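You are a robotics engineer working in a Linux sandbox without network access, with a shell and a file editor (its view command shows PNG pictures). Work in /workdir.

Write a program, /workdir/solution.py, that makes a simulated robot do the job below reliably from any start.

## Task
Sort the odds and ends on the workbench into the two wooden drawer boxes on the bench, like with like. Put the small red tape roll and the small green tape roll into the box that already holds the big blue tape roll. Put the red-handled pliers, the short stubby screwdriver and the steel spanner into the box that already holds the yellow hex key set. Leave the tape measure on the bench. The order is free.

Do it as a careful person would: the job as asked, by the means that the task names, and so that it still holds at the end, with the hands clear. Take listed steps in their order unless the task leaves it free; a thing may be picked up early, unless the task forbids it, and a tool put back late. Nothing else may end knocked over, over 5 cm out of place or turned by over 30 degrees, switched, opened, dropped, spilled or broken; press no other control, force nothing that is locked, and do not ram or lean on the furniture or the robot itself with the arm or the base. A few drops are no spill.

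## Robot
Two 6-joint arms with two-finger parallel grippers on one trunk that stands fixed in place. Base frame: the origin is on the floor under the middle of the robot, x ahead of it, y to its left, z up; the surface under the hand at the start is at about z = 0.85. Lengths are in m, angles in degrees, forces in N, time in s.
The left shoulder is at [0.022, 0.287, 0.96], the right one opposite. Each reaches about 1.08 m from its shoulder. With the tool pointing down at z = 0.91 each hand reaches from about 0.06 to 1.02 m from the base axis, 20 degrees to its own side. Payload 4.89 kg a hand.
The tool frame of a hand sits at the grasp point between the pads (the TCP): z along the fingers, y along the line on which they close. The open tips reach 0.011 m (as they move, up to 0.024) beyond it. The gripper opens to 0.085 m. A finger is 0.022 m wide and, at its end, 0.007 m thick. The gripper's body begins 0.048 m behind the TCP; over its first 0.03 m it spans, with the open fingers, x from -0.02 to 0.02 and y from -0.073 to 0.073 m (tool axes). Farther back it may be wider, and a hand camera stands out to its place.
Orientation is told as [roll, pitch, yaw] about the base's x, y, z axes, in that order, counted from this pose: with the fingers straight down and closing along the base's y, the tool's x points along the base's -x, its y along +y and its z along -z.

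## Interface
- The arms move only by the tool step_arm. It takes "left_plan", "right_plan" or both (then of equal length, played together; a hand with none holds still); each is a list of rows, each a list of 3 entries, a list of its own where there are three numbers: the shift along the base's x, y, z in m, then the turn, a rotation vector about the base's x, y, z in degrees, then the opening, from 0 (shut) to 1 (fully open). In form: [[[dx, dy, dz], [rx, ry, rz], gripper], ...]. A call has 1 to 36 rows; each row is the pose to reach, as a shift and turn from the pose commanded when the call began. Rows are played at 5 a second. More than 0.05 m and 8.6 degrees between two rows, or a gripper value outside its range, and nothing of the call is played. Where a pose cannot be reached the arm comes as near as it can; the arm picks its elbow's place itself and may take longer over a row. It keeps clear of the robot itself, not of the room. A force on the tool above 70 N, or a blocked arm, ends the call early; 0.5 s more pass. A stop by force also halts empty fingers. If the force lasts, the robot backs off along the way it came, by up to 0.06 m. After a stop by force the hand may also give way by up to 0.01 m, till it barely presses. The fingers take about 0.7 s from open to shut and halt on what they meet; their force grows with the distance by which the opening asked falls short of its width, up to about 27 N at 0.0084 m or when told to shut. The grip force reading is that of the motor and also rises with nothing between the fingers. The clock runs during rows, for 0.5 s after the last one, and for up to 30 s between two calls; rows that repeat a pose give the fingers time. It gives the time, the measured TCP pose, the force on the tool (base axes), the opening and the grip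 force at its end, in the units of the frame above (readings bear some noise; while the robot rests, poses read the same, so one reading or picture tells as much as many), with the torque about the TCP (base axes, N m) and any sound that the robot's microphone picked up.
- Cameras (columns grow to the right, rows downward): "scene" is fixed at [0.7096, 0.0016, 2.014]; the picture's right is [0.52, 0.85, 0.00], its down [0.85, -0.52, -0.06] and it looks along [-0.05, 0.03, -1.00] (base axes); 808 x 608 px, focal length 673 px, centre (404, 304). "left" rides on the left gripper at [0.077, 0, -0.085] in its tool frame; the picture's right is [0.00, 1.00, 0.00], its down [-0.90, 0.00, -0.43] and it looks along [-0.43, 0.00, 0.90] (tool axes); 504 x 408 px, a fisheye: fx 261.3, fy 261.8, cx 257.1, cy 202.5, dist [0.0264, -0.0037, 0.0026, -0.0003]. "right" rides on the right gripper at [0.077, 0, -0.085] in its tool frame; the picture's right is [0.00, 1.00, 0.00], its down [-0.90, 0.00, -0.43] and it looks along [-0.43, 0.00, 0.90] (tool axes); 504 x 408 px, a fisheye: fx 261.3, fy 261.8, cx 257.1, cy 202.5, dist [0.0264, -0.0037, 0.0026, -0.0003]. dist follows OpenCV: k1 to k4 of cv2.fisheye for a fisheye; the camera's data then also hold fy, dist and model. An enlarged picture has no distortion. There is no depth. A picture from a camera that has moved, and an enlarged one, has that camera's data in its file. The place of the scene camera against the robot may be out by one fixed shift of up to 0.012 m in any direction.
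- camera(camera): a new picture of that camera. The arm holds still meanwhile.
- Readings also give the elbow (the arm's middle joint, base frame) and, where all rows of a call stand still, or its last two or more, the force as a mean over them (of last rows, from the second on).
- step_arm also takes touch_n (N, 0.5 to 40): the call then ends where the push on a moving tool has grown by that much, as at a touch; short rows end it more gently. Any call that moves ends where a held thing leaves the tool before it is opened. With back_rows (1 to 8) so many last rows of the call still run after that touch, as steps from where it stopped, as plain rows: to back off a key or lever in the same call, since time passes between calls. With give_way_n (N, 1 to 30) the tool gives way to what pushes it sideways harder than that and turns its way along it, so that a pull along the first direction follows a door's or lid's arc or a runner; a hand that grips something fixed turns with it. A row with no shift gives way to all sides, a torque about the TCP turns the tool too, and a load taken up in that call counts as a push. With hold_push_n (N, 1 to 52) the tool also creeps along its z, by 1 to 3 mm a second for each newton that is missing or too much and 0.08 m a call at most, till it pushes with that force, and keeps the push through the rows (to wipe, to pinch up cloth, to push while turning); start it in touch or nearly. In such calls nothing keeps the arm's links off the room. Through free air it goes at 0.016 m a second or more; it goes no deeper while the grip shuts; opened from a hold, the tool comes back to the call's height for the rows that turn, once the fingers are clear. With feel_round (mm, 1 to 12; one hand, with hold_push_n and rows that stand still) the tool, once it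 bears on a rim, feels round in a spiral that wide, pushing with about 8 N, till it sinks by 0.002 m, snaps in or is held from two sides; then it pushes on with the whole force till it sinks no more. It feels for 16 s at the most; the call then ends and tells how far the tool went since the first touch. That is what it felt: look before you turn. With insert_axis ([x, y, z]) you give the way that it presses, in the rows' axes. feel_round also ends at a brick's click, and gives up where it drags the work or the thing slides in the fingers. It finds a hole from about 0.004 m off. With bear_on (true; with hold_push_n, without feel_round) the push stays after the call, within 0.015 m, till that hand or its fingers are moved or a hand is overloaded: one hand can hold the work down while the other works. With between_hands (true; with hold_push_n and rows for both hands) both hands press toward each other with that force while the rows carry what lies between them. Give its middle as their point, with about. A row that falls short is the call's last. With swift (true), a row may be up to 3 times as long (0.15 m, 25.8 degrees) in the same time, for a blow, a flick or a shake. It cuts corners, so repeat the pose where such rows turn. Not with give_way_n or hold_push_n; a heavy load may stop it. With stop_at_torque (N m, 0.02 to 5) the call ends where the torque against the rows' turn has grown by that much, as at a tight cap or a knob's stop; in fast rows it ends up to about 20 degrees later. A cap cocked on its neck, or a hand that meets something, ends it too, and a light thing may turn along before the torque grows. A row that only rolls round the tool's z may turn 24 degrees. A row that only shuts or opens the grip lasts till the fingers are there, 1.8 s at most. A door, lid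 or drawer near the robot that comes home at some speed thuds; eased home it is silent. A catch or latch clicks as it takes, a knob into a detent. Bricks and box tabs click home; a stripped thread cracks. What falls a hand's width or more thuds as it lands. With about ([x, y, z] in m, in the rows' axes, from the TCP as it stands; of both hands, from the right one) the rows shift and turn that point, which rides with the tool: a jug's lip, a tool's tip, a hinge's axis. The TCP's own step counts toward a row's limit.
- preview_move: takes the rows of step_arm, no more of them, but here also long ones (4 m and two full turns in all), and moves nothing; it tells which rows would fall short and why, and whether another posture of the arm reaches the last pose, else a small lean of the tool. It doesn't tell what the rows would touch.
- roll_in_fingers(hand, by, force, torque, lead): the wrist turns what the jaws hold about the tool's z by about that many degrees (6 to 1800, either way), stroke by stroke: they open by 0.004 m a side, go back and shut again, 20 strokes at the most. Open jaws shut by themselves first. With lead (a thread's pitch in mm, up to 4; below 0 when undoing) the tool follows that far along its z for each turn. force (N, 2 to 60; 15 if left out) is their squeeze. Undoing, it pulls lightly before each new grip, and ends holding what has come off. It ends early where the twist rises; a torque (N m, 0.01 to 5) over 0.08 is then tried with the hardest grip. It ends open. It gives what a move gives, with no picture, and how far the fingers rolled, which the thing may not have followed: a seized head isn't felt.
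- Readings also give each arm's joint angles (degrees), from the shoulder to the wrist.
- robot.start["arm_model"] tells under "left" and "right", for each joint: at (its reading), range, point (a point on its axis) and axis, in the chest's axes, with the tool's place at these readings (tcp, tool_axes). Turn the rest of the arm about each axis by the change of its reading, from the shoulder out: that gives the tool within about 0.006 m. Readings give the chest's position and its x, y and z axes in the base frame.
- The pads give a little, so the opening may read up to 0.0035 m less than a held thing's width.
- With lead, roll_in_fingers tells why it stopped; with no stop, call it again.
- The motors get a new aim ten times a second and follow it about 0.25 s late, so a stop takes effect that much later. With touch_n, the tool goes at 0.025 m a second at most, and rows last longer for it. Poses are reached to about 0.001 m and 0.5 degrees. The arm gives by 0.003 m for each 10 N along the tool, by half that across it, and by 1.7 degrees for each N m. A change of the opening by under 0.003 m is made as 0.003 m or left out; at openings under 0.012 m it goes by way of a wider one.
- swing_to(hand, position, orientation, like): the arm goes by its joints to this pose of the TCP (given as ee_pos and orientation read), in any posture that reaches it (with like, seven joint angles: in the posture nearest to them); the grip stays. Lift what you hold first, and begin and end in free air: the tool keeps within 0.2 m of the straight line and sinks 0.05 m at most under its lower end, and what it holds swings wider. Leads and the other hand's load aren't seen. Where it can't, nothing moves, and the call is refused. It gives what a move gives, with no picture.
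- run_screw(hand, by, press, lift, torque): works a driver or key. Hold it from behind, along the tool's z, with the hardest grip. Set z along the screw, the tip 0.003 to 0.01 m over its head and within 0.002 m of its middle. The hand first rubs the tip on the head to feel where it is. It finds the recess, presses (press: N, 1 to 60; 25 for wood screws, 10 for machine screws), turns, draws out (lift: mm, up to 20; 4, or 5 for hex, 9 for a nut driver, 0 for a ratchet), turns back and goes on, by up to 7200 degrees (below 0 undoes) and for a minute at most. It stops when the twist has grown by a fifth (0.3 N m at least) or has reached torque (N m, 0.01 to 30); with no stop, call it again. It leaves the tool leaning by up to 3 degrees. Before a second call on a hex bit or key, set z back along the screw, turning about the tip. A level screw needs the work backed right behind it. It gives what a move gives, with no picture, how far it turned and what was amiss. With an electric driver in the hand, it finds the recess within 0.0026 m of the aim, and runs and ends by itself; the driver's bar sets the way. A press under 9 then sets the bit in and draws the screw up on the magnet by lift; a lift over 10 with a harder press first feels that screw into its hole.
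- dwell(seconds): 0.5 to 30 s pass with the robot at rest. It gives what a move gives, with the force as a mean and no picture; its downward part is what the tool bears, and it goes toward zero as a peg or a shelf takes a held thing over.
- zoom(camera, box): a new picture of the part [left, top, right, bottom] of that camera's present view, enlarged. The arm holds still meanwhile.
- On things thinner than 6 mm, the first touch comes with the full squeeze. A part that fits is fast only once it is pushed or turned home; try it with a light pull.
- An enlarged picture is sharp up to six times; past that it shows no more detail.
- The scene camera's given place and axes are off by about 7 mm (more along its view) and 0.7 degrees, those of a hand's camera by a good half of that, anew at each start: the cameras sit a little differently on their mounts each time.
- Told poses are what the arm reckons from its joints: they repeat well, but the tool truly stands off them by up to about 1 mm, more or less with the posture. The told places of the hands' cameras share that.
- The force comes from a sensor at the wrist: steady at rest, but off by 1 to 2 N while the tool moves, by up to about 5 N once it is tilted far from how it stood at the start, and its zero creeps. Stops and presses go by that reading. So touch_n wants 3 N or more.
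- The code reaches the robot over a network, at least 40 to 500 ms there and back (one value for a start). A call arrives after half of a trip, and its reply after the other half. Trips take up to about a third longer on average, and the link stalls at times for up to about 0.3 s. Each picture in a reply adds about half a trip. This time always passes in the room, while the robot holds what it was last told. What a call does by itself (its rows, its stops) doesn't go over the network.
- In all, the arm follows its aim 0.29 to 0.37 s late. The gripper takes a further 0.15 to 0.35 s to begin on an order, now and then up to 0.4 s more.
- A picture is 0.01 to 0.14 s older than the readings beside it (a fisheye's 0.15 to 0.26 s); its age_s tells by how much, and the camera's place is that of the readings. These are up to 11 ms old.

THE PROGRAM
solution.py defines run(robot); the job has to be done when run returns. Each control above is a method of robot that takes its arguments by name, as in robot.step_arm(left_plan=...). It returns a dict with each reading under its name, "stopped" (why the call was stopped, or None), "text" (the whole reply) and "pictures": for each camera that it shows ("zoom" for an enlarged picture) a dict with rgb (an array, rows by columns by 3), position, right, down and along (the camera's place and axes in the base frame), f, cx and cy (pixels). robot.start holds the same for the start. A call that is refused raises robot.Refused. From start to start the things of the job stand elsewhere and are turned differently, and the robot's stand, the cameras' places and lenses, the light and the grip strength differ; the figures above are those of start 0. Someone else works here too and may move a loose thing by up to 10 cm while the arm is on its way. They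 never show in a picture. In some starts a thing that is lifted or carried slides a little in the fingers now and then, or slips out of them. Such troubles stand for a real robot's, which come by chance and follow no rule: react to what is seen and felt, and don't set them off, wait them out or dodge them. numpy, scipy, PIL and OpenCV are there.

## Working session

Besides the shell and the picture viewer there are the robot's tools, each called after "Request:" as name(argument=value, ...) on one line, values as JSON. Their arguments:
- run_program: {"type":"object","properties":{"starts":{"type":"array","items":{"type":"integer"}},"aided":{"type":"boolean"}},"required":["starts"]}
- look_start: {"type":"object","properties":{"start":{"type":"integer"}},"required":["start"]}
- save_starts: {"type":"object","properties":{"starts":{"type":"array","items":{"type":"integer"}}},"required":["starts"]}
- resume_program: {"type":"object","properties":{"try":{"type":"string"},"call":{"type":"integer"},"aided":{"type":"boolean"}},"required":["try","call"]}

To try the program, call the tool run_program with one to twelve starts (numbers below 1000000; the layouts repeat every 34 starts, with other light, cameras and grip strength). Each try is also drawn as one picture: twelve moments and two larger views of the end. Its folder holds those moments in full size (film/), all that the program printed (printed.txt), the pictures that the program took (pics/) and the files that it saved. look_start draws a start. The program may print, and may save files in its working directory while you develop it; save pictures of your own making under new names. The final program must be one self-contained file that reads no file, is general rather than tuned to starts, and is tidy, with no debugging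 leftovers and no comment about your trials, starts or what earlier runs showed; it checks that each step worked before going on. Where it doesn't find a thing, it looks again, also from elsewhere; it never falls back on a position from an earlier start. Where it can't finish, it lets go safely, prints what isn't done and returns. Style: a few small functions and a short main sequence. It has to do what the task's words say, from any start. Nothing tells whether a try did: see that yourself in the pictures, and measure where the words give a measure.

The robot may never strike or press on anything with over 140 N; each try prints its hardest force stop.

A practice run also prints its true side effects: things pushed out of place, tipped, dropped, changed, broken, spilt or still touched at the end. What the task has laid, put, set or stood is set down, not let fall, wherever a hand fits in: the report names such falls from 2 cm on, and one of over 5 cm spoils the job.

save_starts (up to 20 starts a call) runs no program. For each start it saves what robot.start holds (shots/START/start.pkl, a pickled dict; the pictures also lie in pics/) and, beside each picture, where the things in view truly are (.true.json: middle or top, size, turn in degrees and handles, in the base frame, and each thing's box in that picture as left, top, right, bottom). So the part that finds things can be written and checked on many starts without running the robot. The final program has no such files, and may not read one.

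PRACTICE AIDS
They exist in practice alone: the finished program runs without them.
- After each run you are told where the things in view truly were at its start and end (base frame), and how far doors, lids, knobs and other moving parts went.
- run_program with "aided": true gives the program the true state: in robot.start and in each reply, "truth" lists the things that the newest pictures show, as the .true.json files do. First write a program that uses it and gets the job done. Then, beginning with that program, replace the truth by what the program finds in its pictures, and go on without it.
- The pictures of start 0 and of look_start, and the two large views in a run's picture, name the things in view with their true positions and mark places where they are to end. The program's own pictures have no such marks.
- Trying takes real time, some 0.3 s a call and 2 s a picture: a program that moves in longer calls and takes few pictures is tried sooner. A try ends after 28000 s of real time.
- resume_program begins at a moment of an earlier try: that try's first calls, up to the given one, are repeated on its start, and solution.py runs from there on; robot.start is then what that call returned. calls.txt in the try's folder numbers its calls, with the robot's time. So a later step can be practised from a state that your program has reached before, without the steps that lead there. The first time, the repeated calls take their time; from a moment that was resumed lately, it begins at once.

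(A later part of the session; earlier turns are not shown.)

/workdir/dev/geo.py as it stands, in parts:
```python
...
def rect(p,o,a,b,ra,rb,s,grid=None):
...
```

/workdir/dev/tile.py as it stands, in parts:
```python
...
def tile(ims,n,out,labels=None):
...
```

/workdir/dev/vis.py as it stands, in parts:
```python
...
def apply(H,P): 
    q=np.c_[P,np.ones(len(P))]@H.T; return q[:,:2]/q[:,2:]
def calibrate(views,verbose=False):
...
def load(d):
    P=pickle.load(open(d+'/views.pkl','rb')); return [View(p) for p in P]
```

View /workdir/dev/a.png

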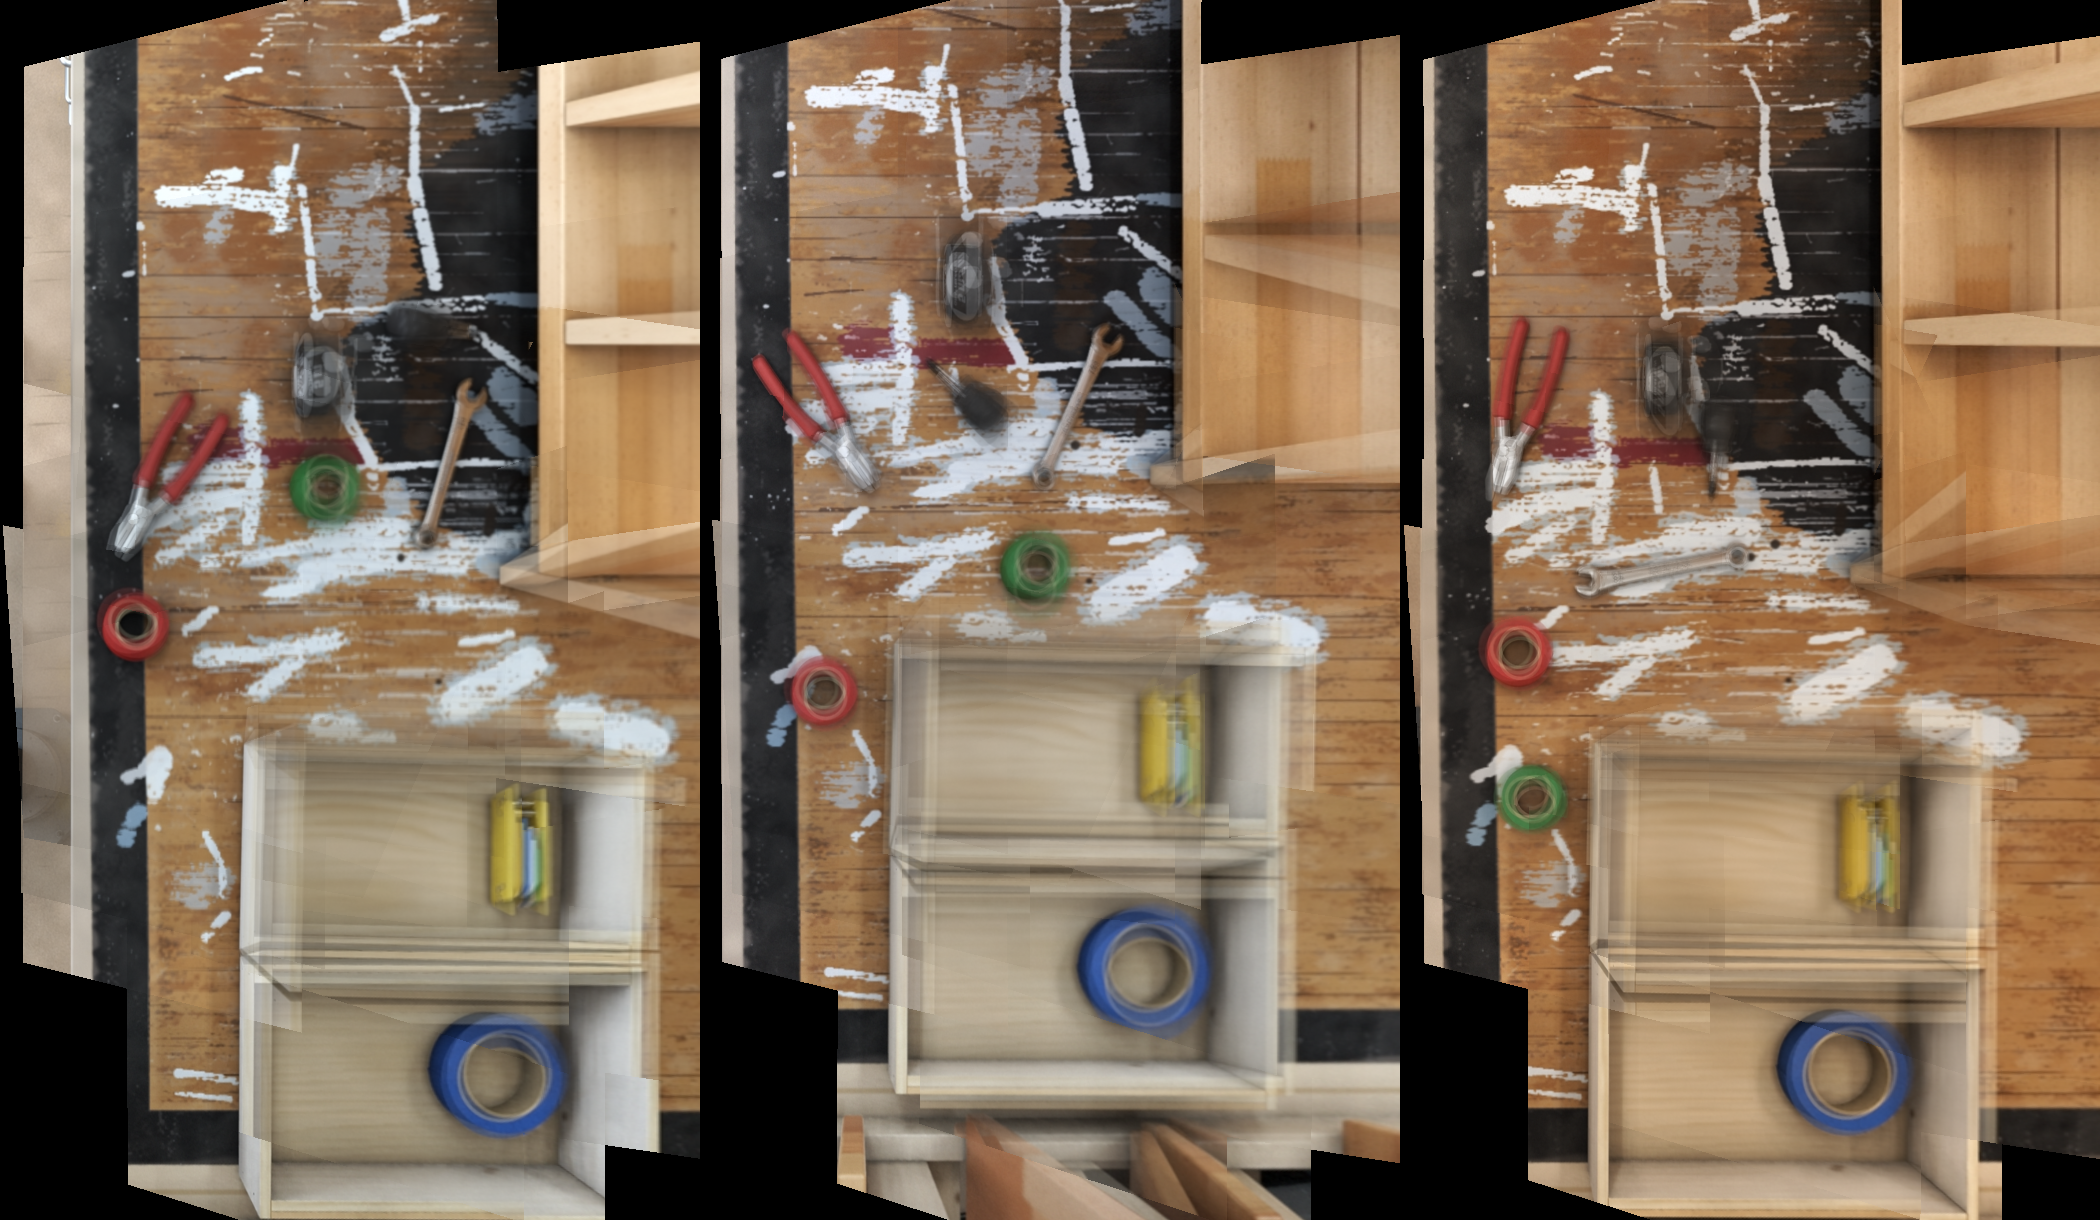

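```bash
cd /workdir; cat > dev/t.py <<'E'
import sys,time,json; sys.path.insert(0,'dev'); from vis import *; from tile import tile
def truth(V):
    T={}
    for v in V:
        for t in v.p['truth']: T[(t['name'],tuple(t['centre']))]=t
    return list(T.values())
ims=[]
for d in ['runs/005_start1','runs/005_start2']:
    V=load(d); R=[v for v in V if v.p['hand']=='right']; calibrate(R)
    for name,z in (('pliers',0.860),('spanner',0.855),('stubby screwdriver',0.866),('tape measure',0.90)):
        t=[t for t in truth(V) if t['name']==name][0]; c=t['centre']; a=np.radians(t['yaw'])
        s=0.00022; M=np.array([[np.cos(a),-np.sin(a),c[0]],[np.sin(a),np.cos(a),c[1]],[0,0,1]])@np.array([[s,0,-0.1],[0,s,-0.045],[0,0,1]])
        ok=[v for v in R if cv2.warpPerspective(v.clear,v.H(z)@M,(909,409),flags=17).mean()>0.9]
        v=min(ok,key=lambda v:np.hypot(*(v.at[:2]-c[:2]))); print(name,v.at[:2]-c[:2])
        im=cv2.warpPerspective(v.rgb,v.H(z)@M,(909,409),flags=18)[:,:,::-1].copy()
        for x in np.arange(-100,100,10):
            u=int(round((x/1000+0.1)/s)); cv2.line(im,(u,0),(u,409),(0,200,0),1); cv2.putText(im,str(x),(u,400),0,0.4,(255,255,0))
        for y in np.arange(-40,50,10):
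            u=int(round((y/1000+0.045)/s)); cv2.line(im,(0,u),(909,u),(0,200,0),1); cv2.putText(im,str(y),(0,u),0,0.4,(255,255,0))
        ims.append(im)
tile([ims[i] for i in (0,4,1,5,2,6,3,7)],2,'dev/a.png')
E
python3 dev/t.py
```

```text
pliers [-0.0449  0.009 ]
spanner [-0.1048  0.1102]
stubby screwdriver [-0.0476 -0.052 ]
tape measure [ 0.0077 -0.0357]
pliers [-0.0445  0.011 ]
spanner [-0.1761  0.0507]
stubby screwdriver [-0.0445  0.0671]
tape measure [-0.047  -0.0386]
```

View /workdir/dev/a.png

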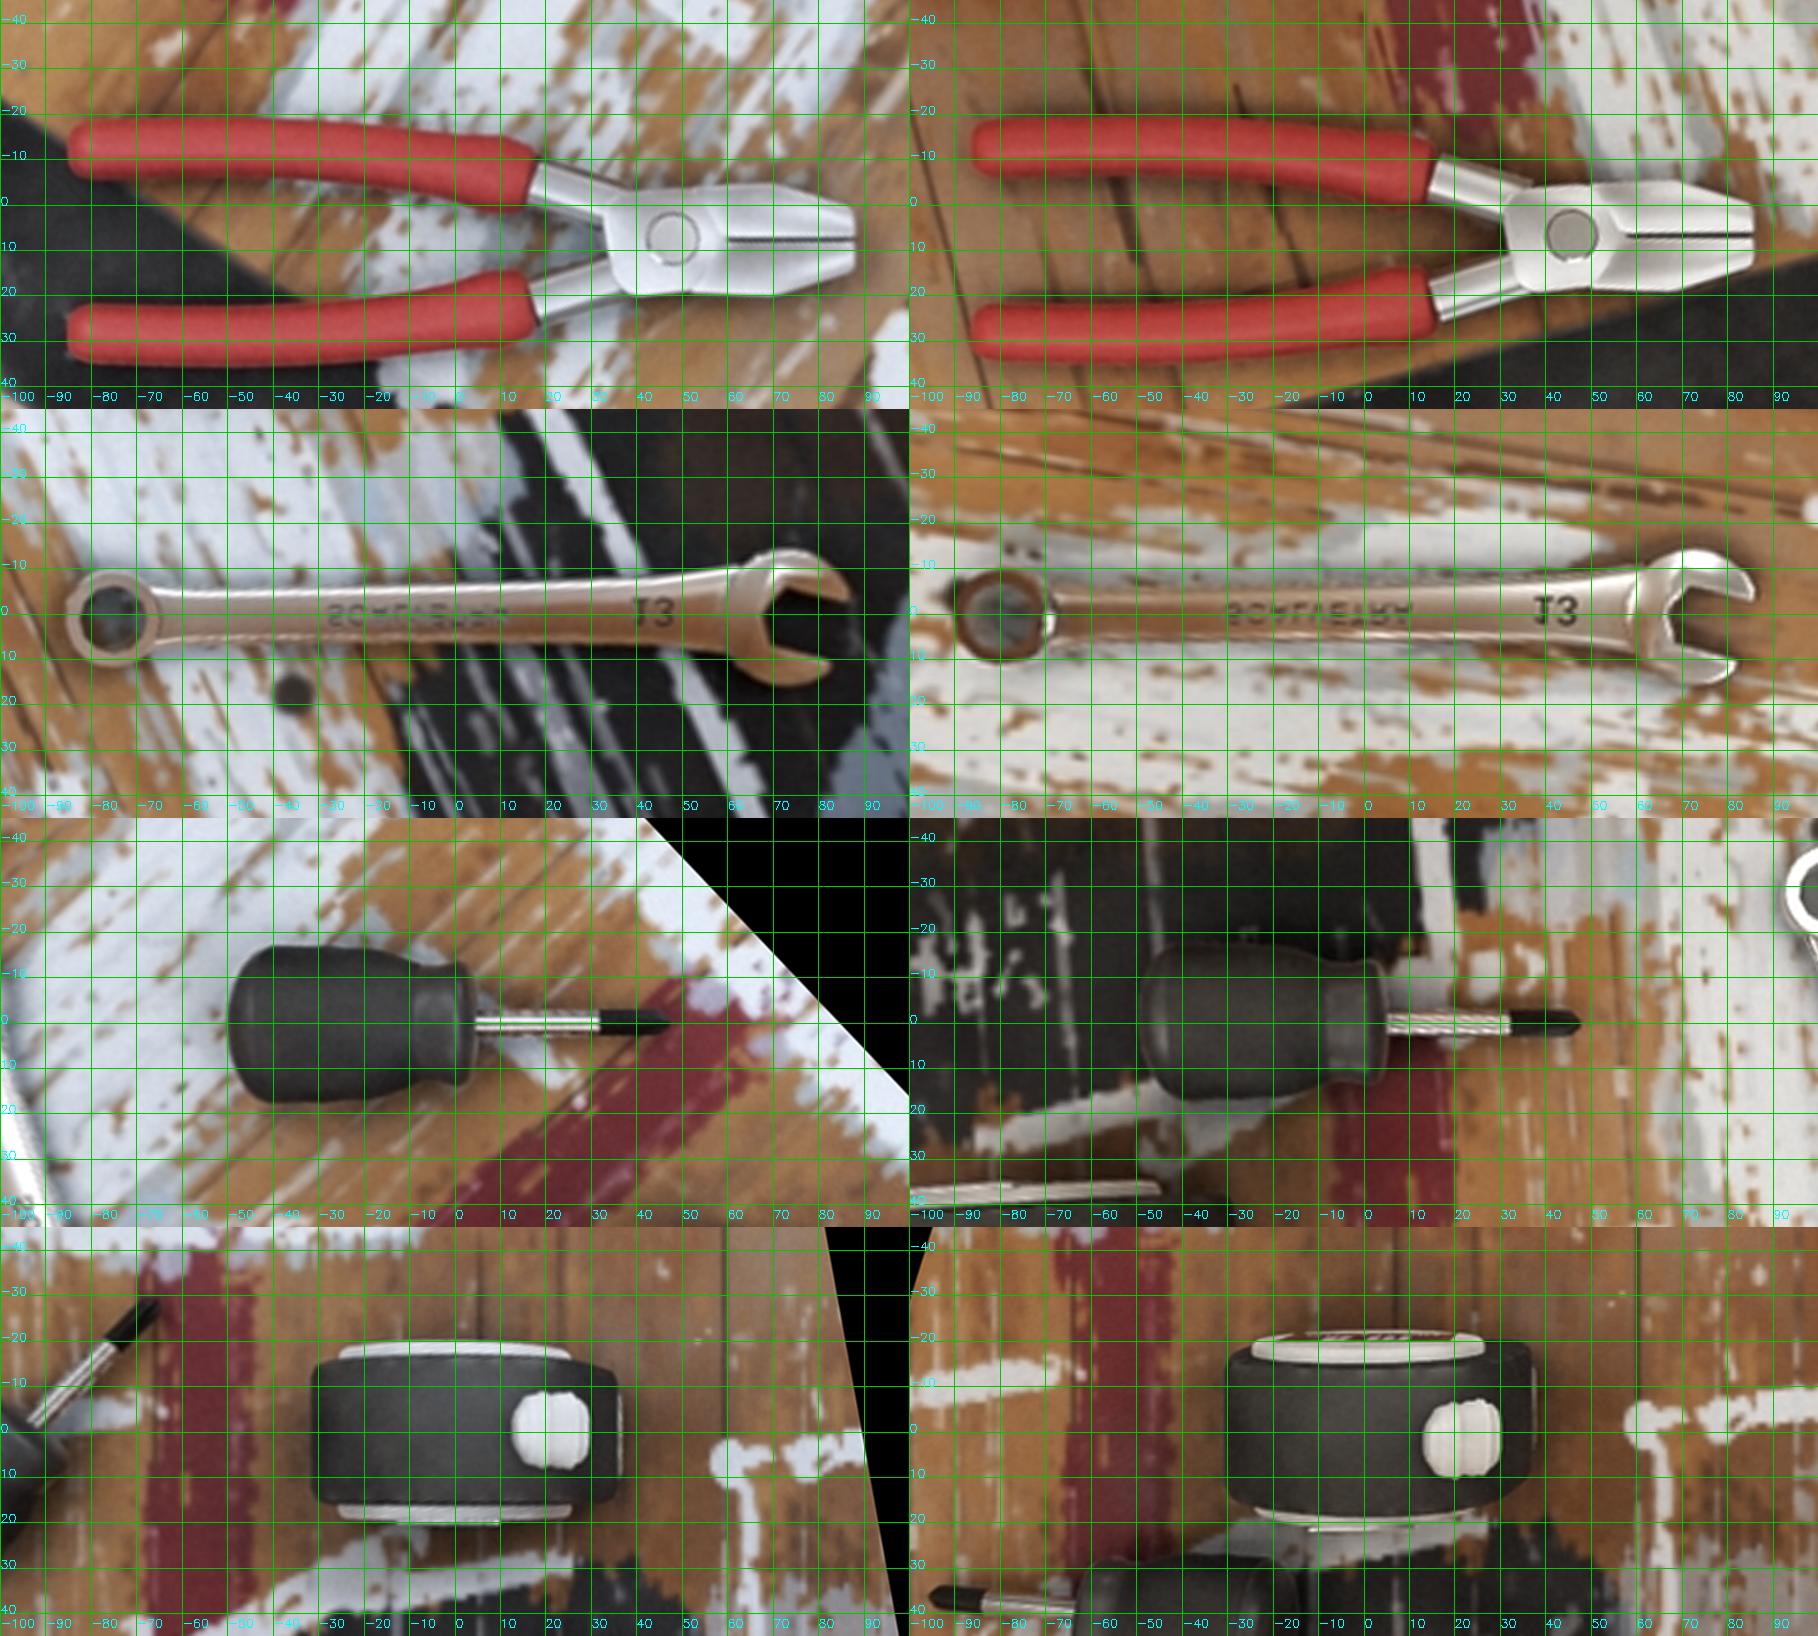

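```bash
cd /workdir; cat > dev/motion.py <<'E'
import numpy as np, pickle, time
from collections import namedtuple
from scipy.spatial.transform import Rotation

BENCH, FLOOR, RIM, CARRY = 0.85, 0.856, 0.93, 0.995
OPEN = 0.085
SHOULDER = {"left": (0.06, 0.42, 0.96), "right": (0.06, -0.42, 0.96)}
PARK = {"left": (0.40, 0.38, 1.25, 0, 0, 0), "right": (0.40, -0.52, 1.2, 0, 0, 0)}
SURVEY = {
    "right": [(.54, -.5, 1.1, 0, 0, 0), (.54, -.3, 1.1, 0, 0, 0), (.54, -.1, 1.1, 0, 0, 0),
              (.68, -.06, 1.1, 0, -8, 0), (.68, -.22, 1.1, 0, -8, 0), (.66, -.28, 1.1, 0, 0, -80),
              (.68, -.38, 1.1, 0, -8, 0), (.66, -.4, 1.1, 0, 0, 80), (.68, -.54, 1.1, 0, -8, 0)],
    "left": [(.52, .28, 1.15, 0, 0, 0), (.66, .28, 1.2, 0, -8, 0), (.66, .08, 1.2, 0, -8, 0),
             (.68, -.06, 1.1, 0, -8, 0), (.62, -.05, 1.1, 0, 0, -80), (.54, -.1, 1.1, 0, 0, 0),
             (.54, .08, 1.1, 0, 0, 0)]}
SIZE = {"red tape": (.062, .062, .019), "green tape": (.062, .062, .019), "pliers": (.174, .055, .016),
        "screwdriver": (.097, .035, .033), "spanner": (.174, .03, .009), "tape measure": (.072, .042, .067),
        "blue tape": (.112, .112, .025), "hex keys": (.105, .038, .028),
        "tape box": (.324, .218, .08), "tool box": (.324, .204, .08), "cabinet": (.334, .72, .66)}
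Job = namedtuple("Job", "box slot along width lean")
JOBS = {"screwdriver": Job("tool box", (-.06, -.06), (-.03, -.026), .033, (30, 12)),
        "spanner": Job("tool box", (-.035, .05), (-.035, .035), .012, (16, 5)),
        "pliers": Job("tool box", (-.035, 0), (-.015, 0), .046, (12, 5)),
        "red tape": Job("tape box", (-.10, -.03), (0, 0), .062, (14, 14)),
        "green tape": Job("tape box", (-.02, -.03), (0, 0), .062, (14, 14))}


def turn(pose):
    return Rotation.from_euler("xyz", np.asarray(pose, float)[..., 3:], degrees=True)


def spin(xy, yaw):
    c, s = np.cos(np.radians(yaw)), np.sin(np.radians(yaw))
    xy = np.asarray(xy)
    return np.stack([c * xy[..., 0] - s * xy[..., 1], s * xy[..., 0] + c * xy[..., 1]], -1)


def wrap(angle, period=360):
    return (angle + period / 2) % period - period / 2


def tip_reach(width):
    return np.sqrt(0.057 ** 2 - (width / 2 - 0.0063) ** 2) - 0.033


def hand_balls(width):
    y, z = width / 2, -tip_reach(width)
    elbow, knuckle = np.array([.008, y + .018, z + .052, .012]), np.array([.008, .056, .063 + .3 * width, .012])
    finger = np.array([(.005, y + .005, z + .006, .006), (.005, y + .006, z + .02, .007), (.005, y + .006, z + .034, .007),
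                       elbow, (elbow + knuckle) / 2, knuckle])
    body = [(0, -.022, .075, .025), (0, .022, .075, .025), (.042, 0, .1, .022), (-.08, 0, .1, .023),
            (0, 0, .125, .042), (0, 0, .17, .044), (0, 0, .23, .05), (0, 0, .28, .05)]
    return np.vstack([finger * (i, j, 1, 1) for i in (1, -1) for j in (1, -1)] + [body])


def wrist(side, poses):
    up = turn(poses).apply([0, 0, 1])
    centre = poses[:, :3] + 0.242 * up - SHOULDER[side]
    sign = 1 if side == "left" else -1
    heading = np.arctan2(centre[:, 1], centre[:, 0]) + sign * np.arcsin(0.134 / np.hypot(*centre[:, :2].T).clip(0.2))
    across = np.c_[-np.sin(heading), np.cos(heading), 0 * heading]
    ahead = np.cross(across, up)
    inner = centre - 0.1 * ahead / np.linalg.norm(ahead, axis=1, keepdims=True)
    outer = inner + sign * 0.134 * across
    slack = np.minimum(0.812 - np.linalg.norm(outer, axis=1), (160 - abs(poses[:, 5] - np.degrees(heading))) / 1000)
    return np.stack([inner, outer], 1) + SHOULDER[side], slack


def blocks(world, skip):
    """rows x, y, yaw, half length, half width, top, hard"""
    rows = []
    for name, (x, y, z, yaw) in world.items():
        l, w, h = SIZE[name]
        if name.endswith("box"):
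            for dx, dy in ((1, 0), (-1, 0), (0, 1), (0, -1)):
                mid = spin([dx * (l / 2 - .006), dy * (w / 2 - .006)], yaw) + (x, y)
                rows.append((*mid, yaw, .006 if dx else l / 2, .006 if dy else w / 2, RIM, 1))
        elif name != skip:
            rows.append((x, y, yaw, l / 2, w / 2, z + h, name not in JOBS))
    edge = max(world[n][1] + SIZE[n][1] / 2 for n in world if n.endswith("box"))
    return np.array(rows + [(1, edge + .51, 0, .6, .5, 1.18, 1)])


def gaps(side, poses, balls, obstacles):
    joints, slack = wrist(side, poses)
    at = np.concatenate([poses[:, None, :3] + balls[:, :3] @ turn(poses).as_matrix().transpose(0, 2, 1), joints], 1).astype("f4")
    radius = np.r_[balls[:, 3], .06, .065].astype("f4")
    out = []
    for x, y, yaw, l, w, top, _ in obstacles:
        c, s = float(np.cos(np.radians(yaw))), float(np.sin(np.radians(yaw)))
        dx, dy = at[..., 0] - float(x), at[..., 1] - float(y)
        a, b, h = abs(c * dx + s * dy) - float(l), abs(c * dy - s * dx) - float(w), at[..., 2] - float(top)
        d = np.sqrt(a.clip(0) ** 2 + b.clip(0) ** 2 + h.clip(0) ** 2) + np.maximum(np.maximum(a, b), h).clip(None, 0)
        out.append((d - radius).min(1))
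    return np.array(out).T, slack


def risk(side, paths, balls, obstacles):
    gap, slack = gaps(side, paths.reshape(-1, 6), balls, obstacles)
    gap, slack = gap.reshape(*paths.shape[:2], -1).min(1), slack.reshape(paths.shape[:2]).min(1)
    hard = obstacles[:, 6] > 0
    least = np.minimum(gap[:, hard].min(1) - 0.004, slack)
    return (((1 - gap / 0.02).clip(0) ** 2) @ np.where(hard, 3, 1.5) + (1 - slack / 0.01).clip(0, 1) ** 2
            + (least < 0) * (100 - 1000 * least))


def search(cost, low, high):
    rng = np.random.default_rng(0)
    low, high = np.array(low, float), np.array(high, float)
    tries = rng.uniform(low, high, (4000, len(low)))
    for spread in (.15, .1, .06, .04, .02, .01):
        best = tries[np.argsort(cost(tries))[:40]]
        tries = np.r_[best, best.repeat(15, 0) + rng.normal(0, spread, (600, len(low))) * (high - low)].clip(low, high)
    costs = cost(tries)
    return tries[costs.argmin()], costs.min()


def approach(poses, steps=(0, .25, .55, 1)):
    poses = np.atleast_2d(poses)
    up = turn(poses).apply([0, 0, 1])
    lift = np.c_[up * ((CARRY - poses[:, 2]) / up[:, 2])[:, None], 0 * up]
    return poses[:, None] + np.array(steps)[:, None] * lift[:, None]


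def pick_width(name):
    return min(JOBS[name].width + 0.026, OPEN)


def plan_pick(side, world, name):
    job, (x, y, z, yaw) = JOBS[name], world[name]
    width, round_ = pick_width(name), name.endswith("tape")
    balls, obstacles = hand_balls(width), blocks(world, name)

    def poses(p):
        heading = p[:, 3] if round_ else wrap(yaw + 180 * np.round((p[:, 3] - yaw) / 180))
        pose = np.c_[np.zeros((len(p), 3)), p[:, 1:3], heading]
        axes = turn(pose).as_matrix()
        pose[:, 2] = z + tip_reach(width) * axes[:, 2, 2] + abs(axes[:, 2, :2]) @ (.011, width / 2 + .007)
        rise = (pose[:, 2] - z - SIZE[name][2] / 2) / axes[:, 2, 2]
        pose[:, :2] = (x, y) + spin(np.c_[p[:, 0], 0 * rise], yaw) + axes[:, :2, 2] * rise[:, None]
        return pose

    roll, pitch = {"spanner": (12, 20), "screwdriver": (20, 25), "pliers": (8, 25)}.get(name, (6, 35))

    def cost(p):
        pose = poses(p)
        return (risk(side, approach(pose), balls, obstacles) + abs(p[:, 1]) / roll + abs(p[:, 2]) / 15
                + (pose[:, 5] / 180) ** 2 + ((p[:, 0] - np.mean(job.along)) / 0.04) ** 2)
    best, price = search(cost, (job.along[0], -roll, -pitch, -180), (job.along[1], roll, pitch, 180))
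    return poses(best[None])[0], price


def load_balls(world, name, grasp):
    (x, y, z, yaw), (l, w, h) = world[name], SIZE[name]
    if name.endswith("tape"):
        rim = spin([l / 2, 0], np.arange(0, 360, 30))
    else:
        rim = np.array([(a * l, b * w) for a in np.linspace(-.5, .5, 7) for b in (-.5, .5)])
    points = np.c_[spin(rim, yaw) + (x, y), np.full(len(rim), z)]
    return np.c_[turn(grasp).inv().apply(points - grasp[:3]), np.zeros(len(rim))]


def plan_place(side, world, name, grasp, in_box=True):
    job, load = JOBS[name], load_balls(world, name, grasp)
    balls, obstacles = np.r_[load, hand_balls(job.width + 0.012)], blocks(world, name)
    if in_box:
        x, y, _, yaw = world[job.box]
        half, slot, floor = np.array(SIZE[job.box][:2]) / 2 - 0.03, job.slot, FLOOR
    else:
        x, y, yaw, half, slot, floor = 0.6, -0.1, 0, np.array((0.08, 0.15)), (0, 0), BENCH

    def poses(p):
        pose = np.c_[np.zeros((len(p), 3)), grasp[3:5] + p[:, 2:4], p[:, 4]]
        offsets = load[:, :3] @ turn(pose).as_matrix().transpose(0, 2, 1)
        pose[:, :2] = (x, y) + spin(p[:, :2], yaw) - offsets[..., :2].mean(1)
        pose[:, 2] = floor - offsets[..., 2].min(1) if name != "screwdriver" else floor + grasp[2] - world[name][2]
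        return pose

    def cost(p):
        return (risk(side, approach(poses(p)), balls, obstacles) + ((p[:, 2:4] / job.lean) ** 2).sum(1) * 0.7
                + (((p[:, :2] - slot) / (0.04, 0.02)) ** 2).sum(1) + 0.3 * (p[:, 4] / 180) ** 2)
    limit = np.r_[half, job.lean, 170]
    best, price = search(cost, -limit, limit)
    return poses(best[None])[0], price


def landing(world, name, grasp, place, floor):
    mid = place[:3] + turn(place).apply(load_balls(world, name, grasp)[:, :3].mean(0))
    return np.array([mid[0], mid[1], floor, wrap(world[name][3] + place[5] - grasp[5])])


def plan(world, name):
    picks = {side: plan_pick(side, world, name) for side in SHOULDER}
    for in_box in (True, False):
        options = [(price + plan_place(side, world, name, grasp, in_box)[1], side) for side, (grasp, price) in picks.items() if price < 100]
        if options and min(options)[0] < 100:
            return min(options)[1], in_box


def route(side, world, name, start, goal, balls):
    obstacles, best = blocks(world, name), None
    for x in (1.1, .8, .76, .72, .68, .62, .56):
        stops = np.array([start, start, goal, goal], float)
        stops[1:3, 0] = stops[1:3, 0].clip(None, x)
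        path = np.concatenate([np.linspace(a, b, 12) for a, b in zip(stops, stops[1:])])
        cost = risk(side, path[None], balls, obstacles)[0] + risk(side, path[12:24][None], balls + (0, 0, 0, .01), obstacles)[0] * 0.1 + np.linalg.norm(np.diff(stops[:, :3], axis=0), axis=1).sum()
        if best is None or cost < best[0]:
            best = cost, stops[1:]
    return best
E
cat > dev/layouts.py <<'E'
import json,numpy as np
def world_from(things):
    W={}; tapes=[]
    for t in things:
        c=t['centre']; n=t['name']; z=0.85 if t['foot_top_z'][0]<0.853 else 0.856
        if n=='insulating tape': tapes.append([c[0],c[1],z,0])
        elif n=='drawer box': W['tape box' if t['size'][0]>0.21 else 'tool box']=np.array([c[0],c[1],0.85,t['yaw']+90])
        elif n=='pliers':
            a=np.radians(t['yaw']); W[n]=np.array([c[0]-0.0075*np.sin(a),c[1]+0.0075*np.cos(a),z,t['yaw']])
        elif n in('spanner','tape measure'): W[n]=np.array([c[0],c[1],z,t['yaw']])
        elif n=='stubby screwdriver': W['screwdriver']=np.array([c[0],c[1],z,t['yaw']])
    b=W['tape box']
    W['blue tape']=np.array([b[0]+0.08,b[1],0.856,0]); W['hex keys']=np.array([b[0]+0.102,b[1]-0.216,0.856,-90]); W['cabinet']=np.array([b[0]+0.264,b[1]-0.84,0.85,0])
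    for n,t in zip(('red tape','green tape'),tapes): W[n]=np.array(t)
    return W
def layout(i):
    T={}
    for c in ['scene','left','right']:
        for t in json.load(open(f'/workdir/shots/{i%34}/pics/000_{c}.true.json'))['things']: T[(t['name'],tuple(t['centre']))]=t
    return world_from(T.values())
E
cat > dev/simplan.py <<'E'
import sys,time; sys.path.insert(0,'dev'); from motion import *; from layouts import layout
np.set_printoptions(precision=3,suppress=True,linewidth=200)
for i in map(int,sys.argv[1:]):
    W=layout(i); print('---',i,W['tool box'][:2])
    for name in JOBS:
        for k in range(3):
            t=time.time(); p=plan(W,name)
            if not p: print(name,'NO PLAN'); break
            side,inb=p; g,c1=plan_pick(side,W,name); pl,c2=plan_place(side,W,name,g,inb)
            balls=np.r_[load_balls(W,name,g),hand_balls(JOBS[name].width)]
            c3,st=route(side,W,name,approach(g)[0,-1],approach(pl)[0,-1],balls)
            ob=blocks(W,name); g1=gaps(side,approach(g)[0],hand_balls(pick_width(name)),ob)[0].min(0); g2=gaps(side,approach(pl)[0],np.r_[load_balls(W,name,g),hand_balls(JOBS[name].width+.012)],ob)[0].min(0); h=ob[:,6]>0
            W[name]=landing(W,name,g,pl,FLOOR if inb else BENCH)
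            print(f'{name[:8]:8} {side[0]} {"box" if inb else "RELAY"} pick {c1:.1f} {g[3:].round().astype(int)} gap {g1[h].min()*1e3:.0f}/{g1[~h].min()*1e3:.0f} place {c2:.1f} {pl[3:].round().astype(int)} {((W[name]-W[JOBS[name].box])[:2]*1e3).round().astype(int)} gap {g2[h].min()*1e3:.0f}/{g2[~h].min()*1e3:.0f} route {c3:.1f} {time.time()-t:.0f}s')
            if inb: break
E
python3 dev/simplan.py 0 2 9 12 13 17
```

```text
--- 0 [0.783 0.128]
screwdri r box pick 0.0 [0 0 9] gap 33/54 place 1.5 [-10  -3 -20] [-66 -41] gap 15/175 route 0.6 3s
spanner  r box pick 1.9 [ 12   0 -72] gap 13/37 place 0.3 [18  1  6] [-36  48] gap 18/15 route 0.4 3s
pliers   l box pick 0.1 [  0   0 -59] gap 92/68 place 3.5 [12  4 -2] [-26  14] gap 19/4 route 0.4 4s
red tape l box pick 0.0 [0 0 4] gap 108/143 place 3.2 [ -13   13 -106] [-75 -32] gap 10/79 route 0.4 3s
green ta l box pick 0.5 [  0  -7 -47] gap 19/168 place 7.2 [ 14 -11  78] [-59 -39] gap 6/-5 route 0.5 3s
--- 2 [0.733 0.128]
screwdriver NO PLAN
spanner  r box pick 0.0 [  0   0 -10] gap 89/36 place 0.9 [15  0  1] [-35  39] gap 17/79 route 0.3 4s
pliers   r box pick 0.2 [  0   0 -75] gap 50/109 place 1.9 [11 -3 27] [-36   2] gap 19/4 route 0.5 4s
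red tape r box pick 0.0 [0 0 4] gap 65/47 place 2.2 [ 10  10 -65] [-62 -24] gap 14/94 route 0.4 4s
green ta r box pick 0.1 [  0  -1 -23] gap 17/62 place 4.9 [ 12   6 -64] [-61 -27] gap 14/-6 route 0.3 4s
--- 9 [0.833 0.078]
screwdri l box pick 1.1 [-20   0  21] gap 16/47 place 0.6 [-25   3  -9] [-63 -50] gap 15/77 route 0.3 3s
spanner  r box pick 0.8 [-6  0 78] gap 17/101 place 0.7 [-15   0 170] [-37  41] gap 17/23 route 0.3 3s
pliers   r box pick 0.1 [ 0  0 61] gap 53/226 place 3.3 [  9   3 -25] [-30  11] gap 16/2 route 0.5 4s
red tape l box pick 0.0 [ 0  0 14] gap 22/82 place 3.7 [ -13   14 -107] [-73 -32] gap 9/79 route 0.3 3s
green ta l box pick 1.1 [  0  10 125] gap 18/67 place 6.8 [ -14   14 -109] [-65 -31] gap 8/-6 route 0.3 3s
--- 12 [0.783 0.128]
screwdri l box pick 0.1 [ 0  0 53] gap 68/91 place 0.9 [-23   0  12] [-55 -49] gap 17/102 route 0.4 3s
spanner  r box pick 0.2 [  0   0 -78] gap 31/171 place 1.0 [15 -2  3] [-40  42] gap 15/18 route 0.4 4s
pliers   r box pick 0.1 [  0   0 -42] gap 55/396 place 4.1 [-10  -4 159] [-40  11] gap 19/-1 route 0.5 4s
red tape l box pick 0.0 [ 0  0 -6] gap 24/88 place 3.2 [ -14   12 -111] [-72 -28] gap 10/86 route 0.2 4s
green ta l box pick 4.0 [  0 -28   2] gap 8/83 place 7.0 [ 12 -14  77] [-44 -37] gap 6/-8 route 0.4 4s
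--- 13 [0.733 0.028]
screwdri r box pick 0.2 [ 0  0 40] gap 48/14 place 0.9 [-22   1  13] [-56 -49] gap 16/127 route 0.3 4s
spanner  r box pick 0.7 [  4   0 -90] gap 17/69 place 0.7 [16  1  1] [-39  43] gap 16/16 route 0.3 4s
pliers   r box pick 0.0 [  0   0 -36] gap 48/323 place 4.0 [ 12  -3 -19] [-34  16] gap 18/1 route 0.5 4s
red tape r box pick 0.0 [0 0 4] gap 62/124 place 0.8 [  1   2 -56] [-71 -28] gap 16/72 route 0.3 3s
green ta r box pick 0.2 [  0  -2 -35] gap 19/99 place 4.3 [  6  -8 -21] [-18 -10] gap 12/-6 route 0.5 3s
--- 17 [0.833 0.078]
screwdri l box pick 0.7 [-14   0   1] gap 91/44 place 0.6 [-24   1  13] [-59 -49] gap 16/91 route 0.3 3s
spanner  r box pick 0.4 [  0   0 -60] gap 17/67 place 0.9 [13 -1 13] [-38  42] gap 15/17 route 0.6 3s
pliers   r box pick 0.2 [  0   0 -81] gap 44/214 place 4.3 [-10  -4 166] [-40  19] gap 19/2 route 0.5 3s
red tape l box pick 0.0 [0 0 2] gap 30/96 place 3.8 [ -10   14 -104] [-71 -35] gap 9/80 route 0.3 4s
green ta r box pick 0.0 [ 0  0 -1] gap 30/161 place 8.9 [ 14  12 -72] [-65 -31] gap 6/-11 route 0.5 4s
```

```bash
cd /workdir; cat > dev/t.py <<'E'
import sys,pickle; sys.path.insert(0,'dev'); from geo import *; from tile import tile; from layouts import layout
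ims=[]
for z in (1.04,1.10):
  for i in (1,5,18,19):
    p=pickle.load(open(f'shots/{i}/start.pkl','rb'))['pictures']['scene']; b=layout(i)['tape box']
    ims.append(rect(p,[b[0],b[1],z],[1,0,0],[0,1,0],(-0.45,0.05),(0.05,0.4),0.001,0.05)); print(z,i,p['position'][:2]-b[:2])
tile(ims,4,'dev/a.png')
E
python3 dev/t.py
```

```text
1.04 1 [-0.2017 -0.5253]
1.04 5 [-0.0731 -0.334 ]
1.04 18 [-0.1609 -0.1737]
1.04 19 [ 0.1471 -0.5819]
1.1 1 [-0.2017 -0.5253]
1.1 5 [-0.0731 -0.334 ]
1.1 18 [-0.1609 -0.1737]
1.1 19 [ 0.1471 -0.5819]
```

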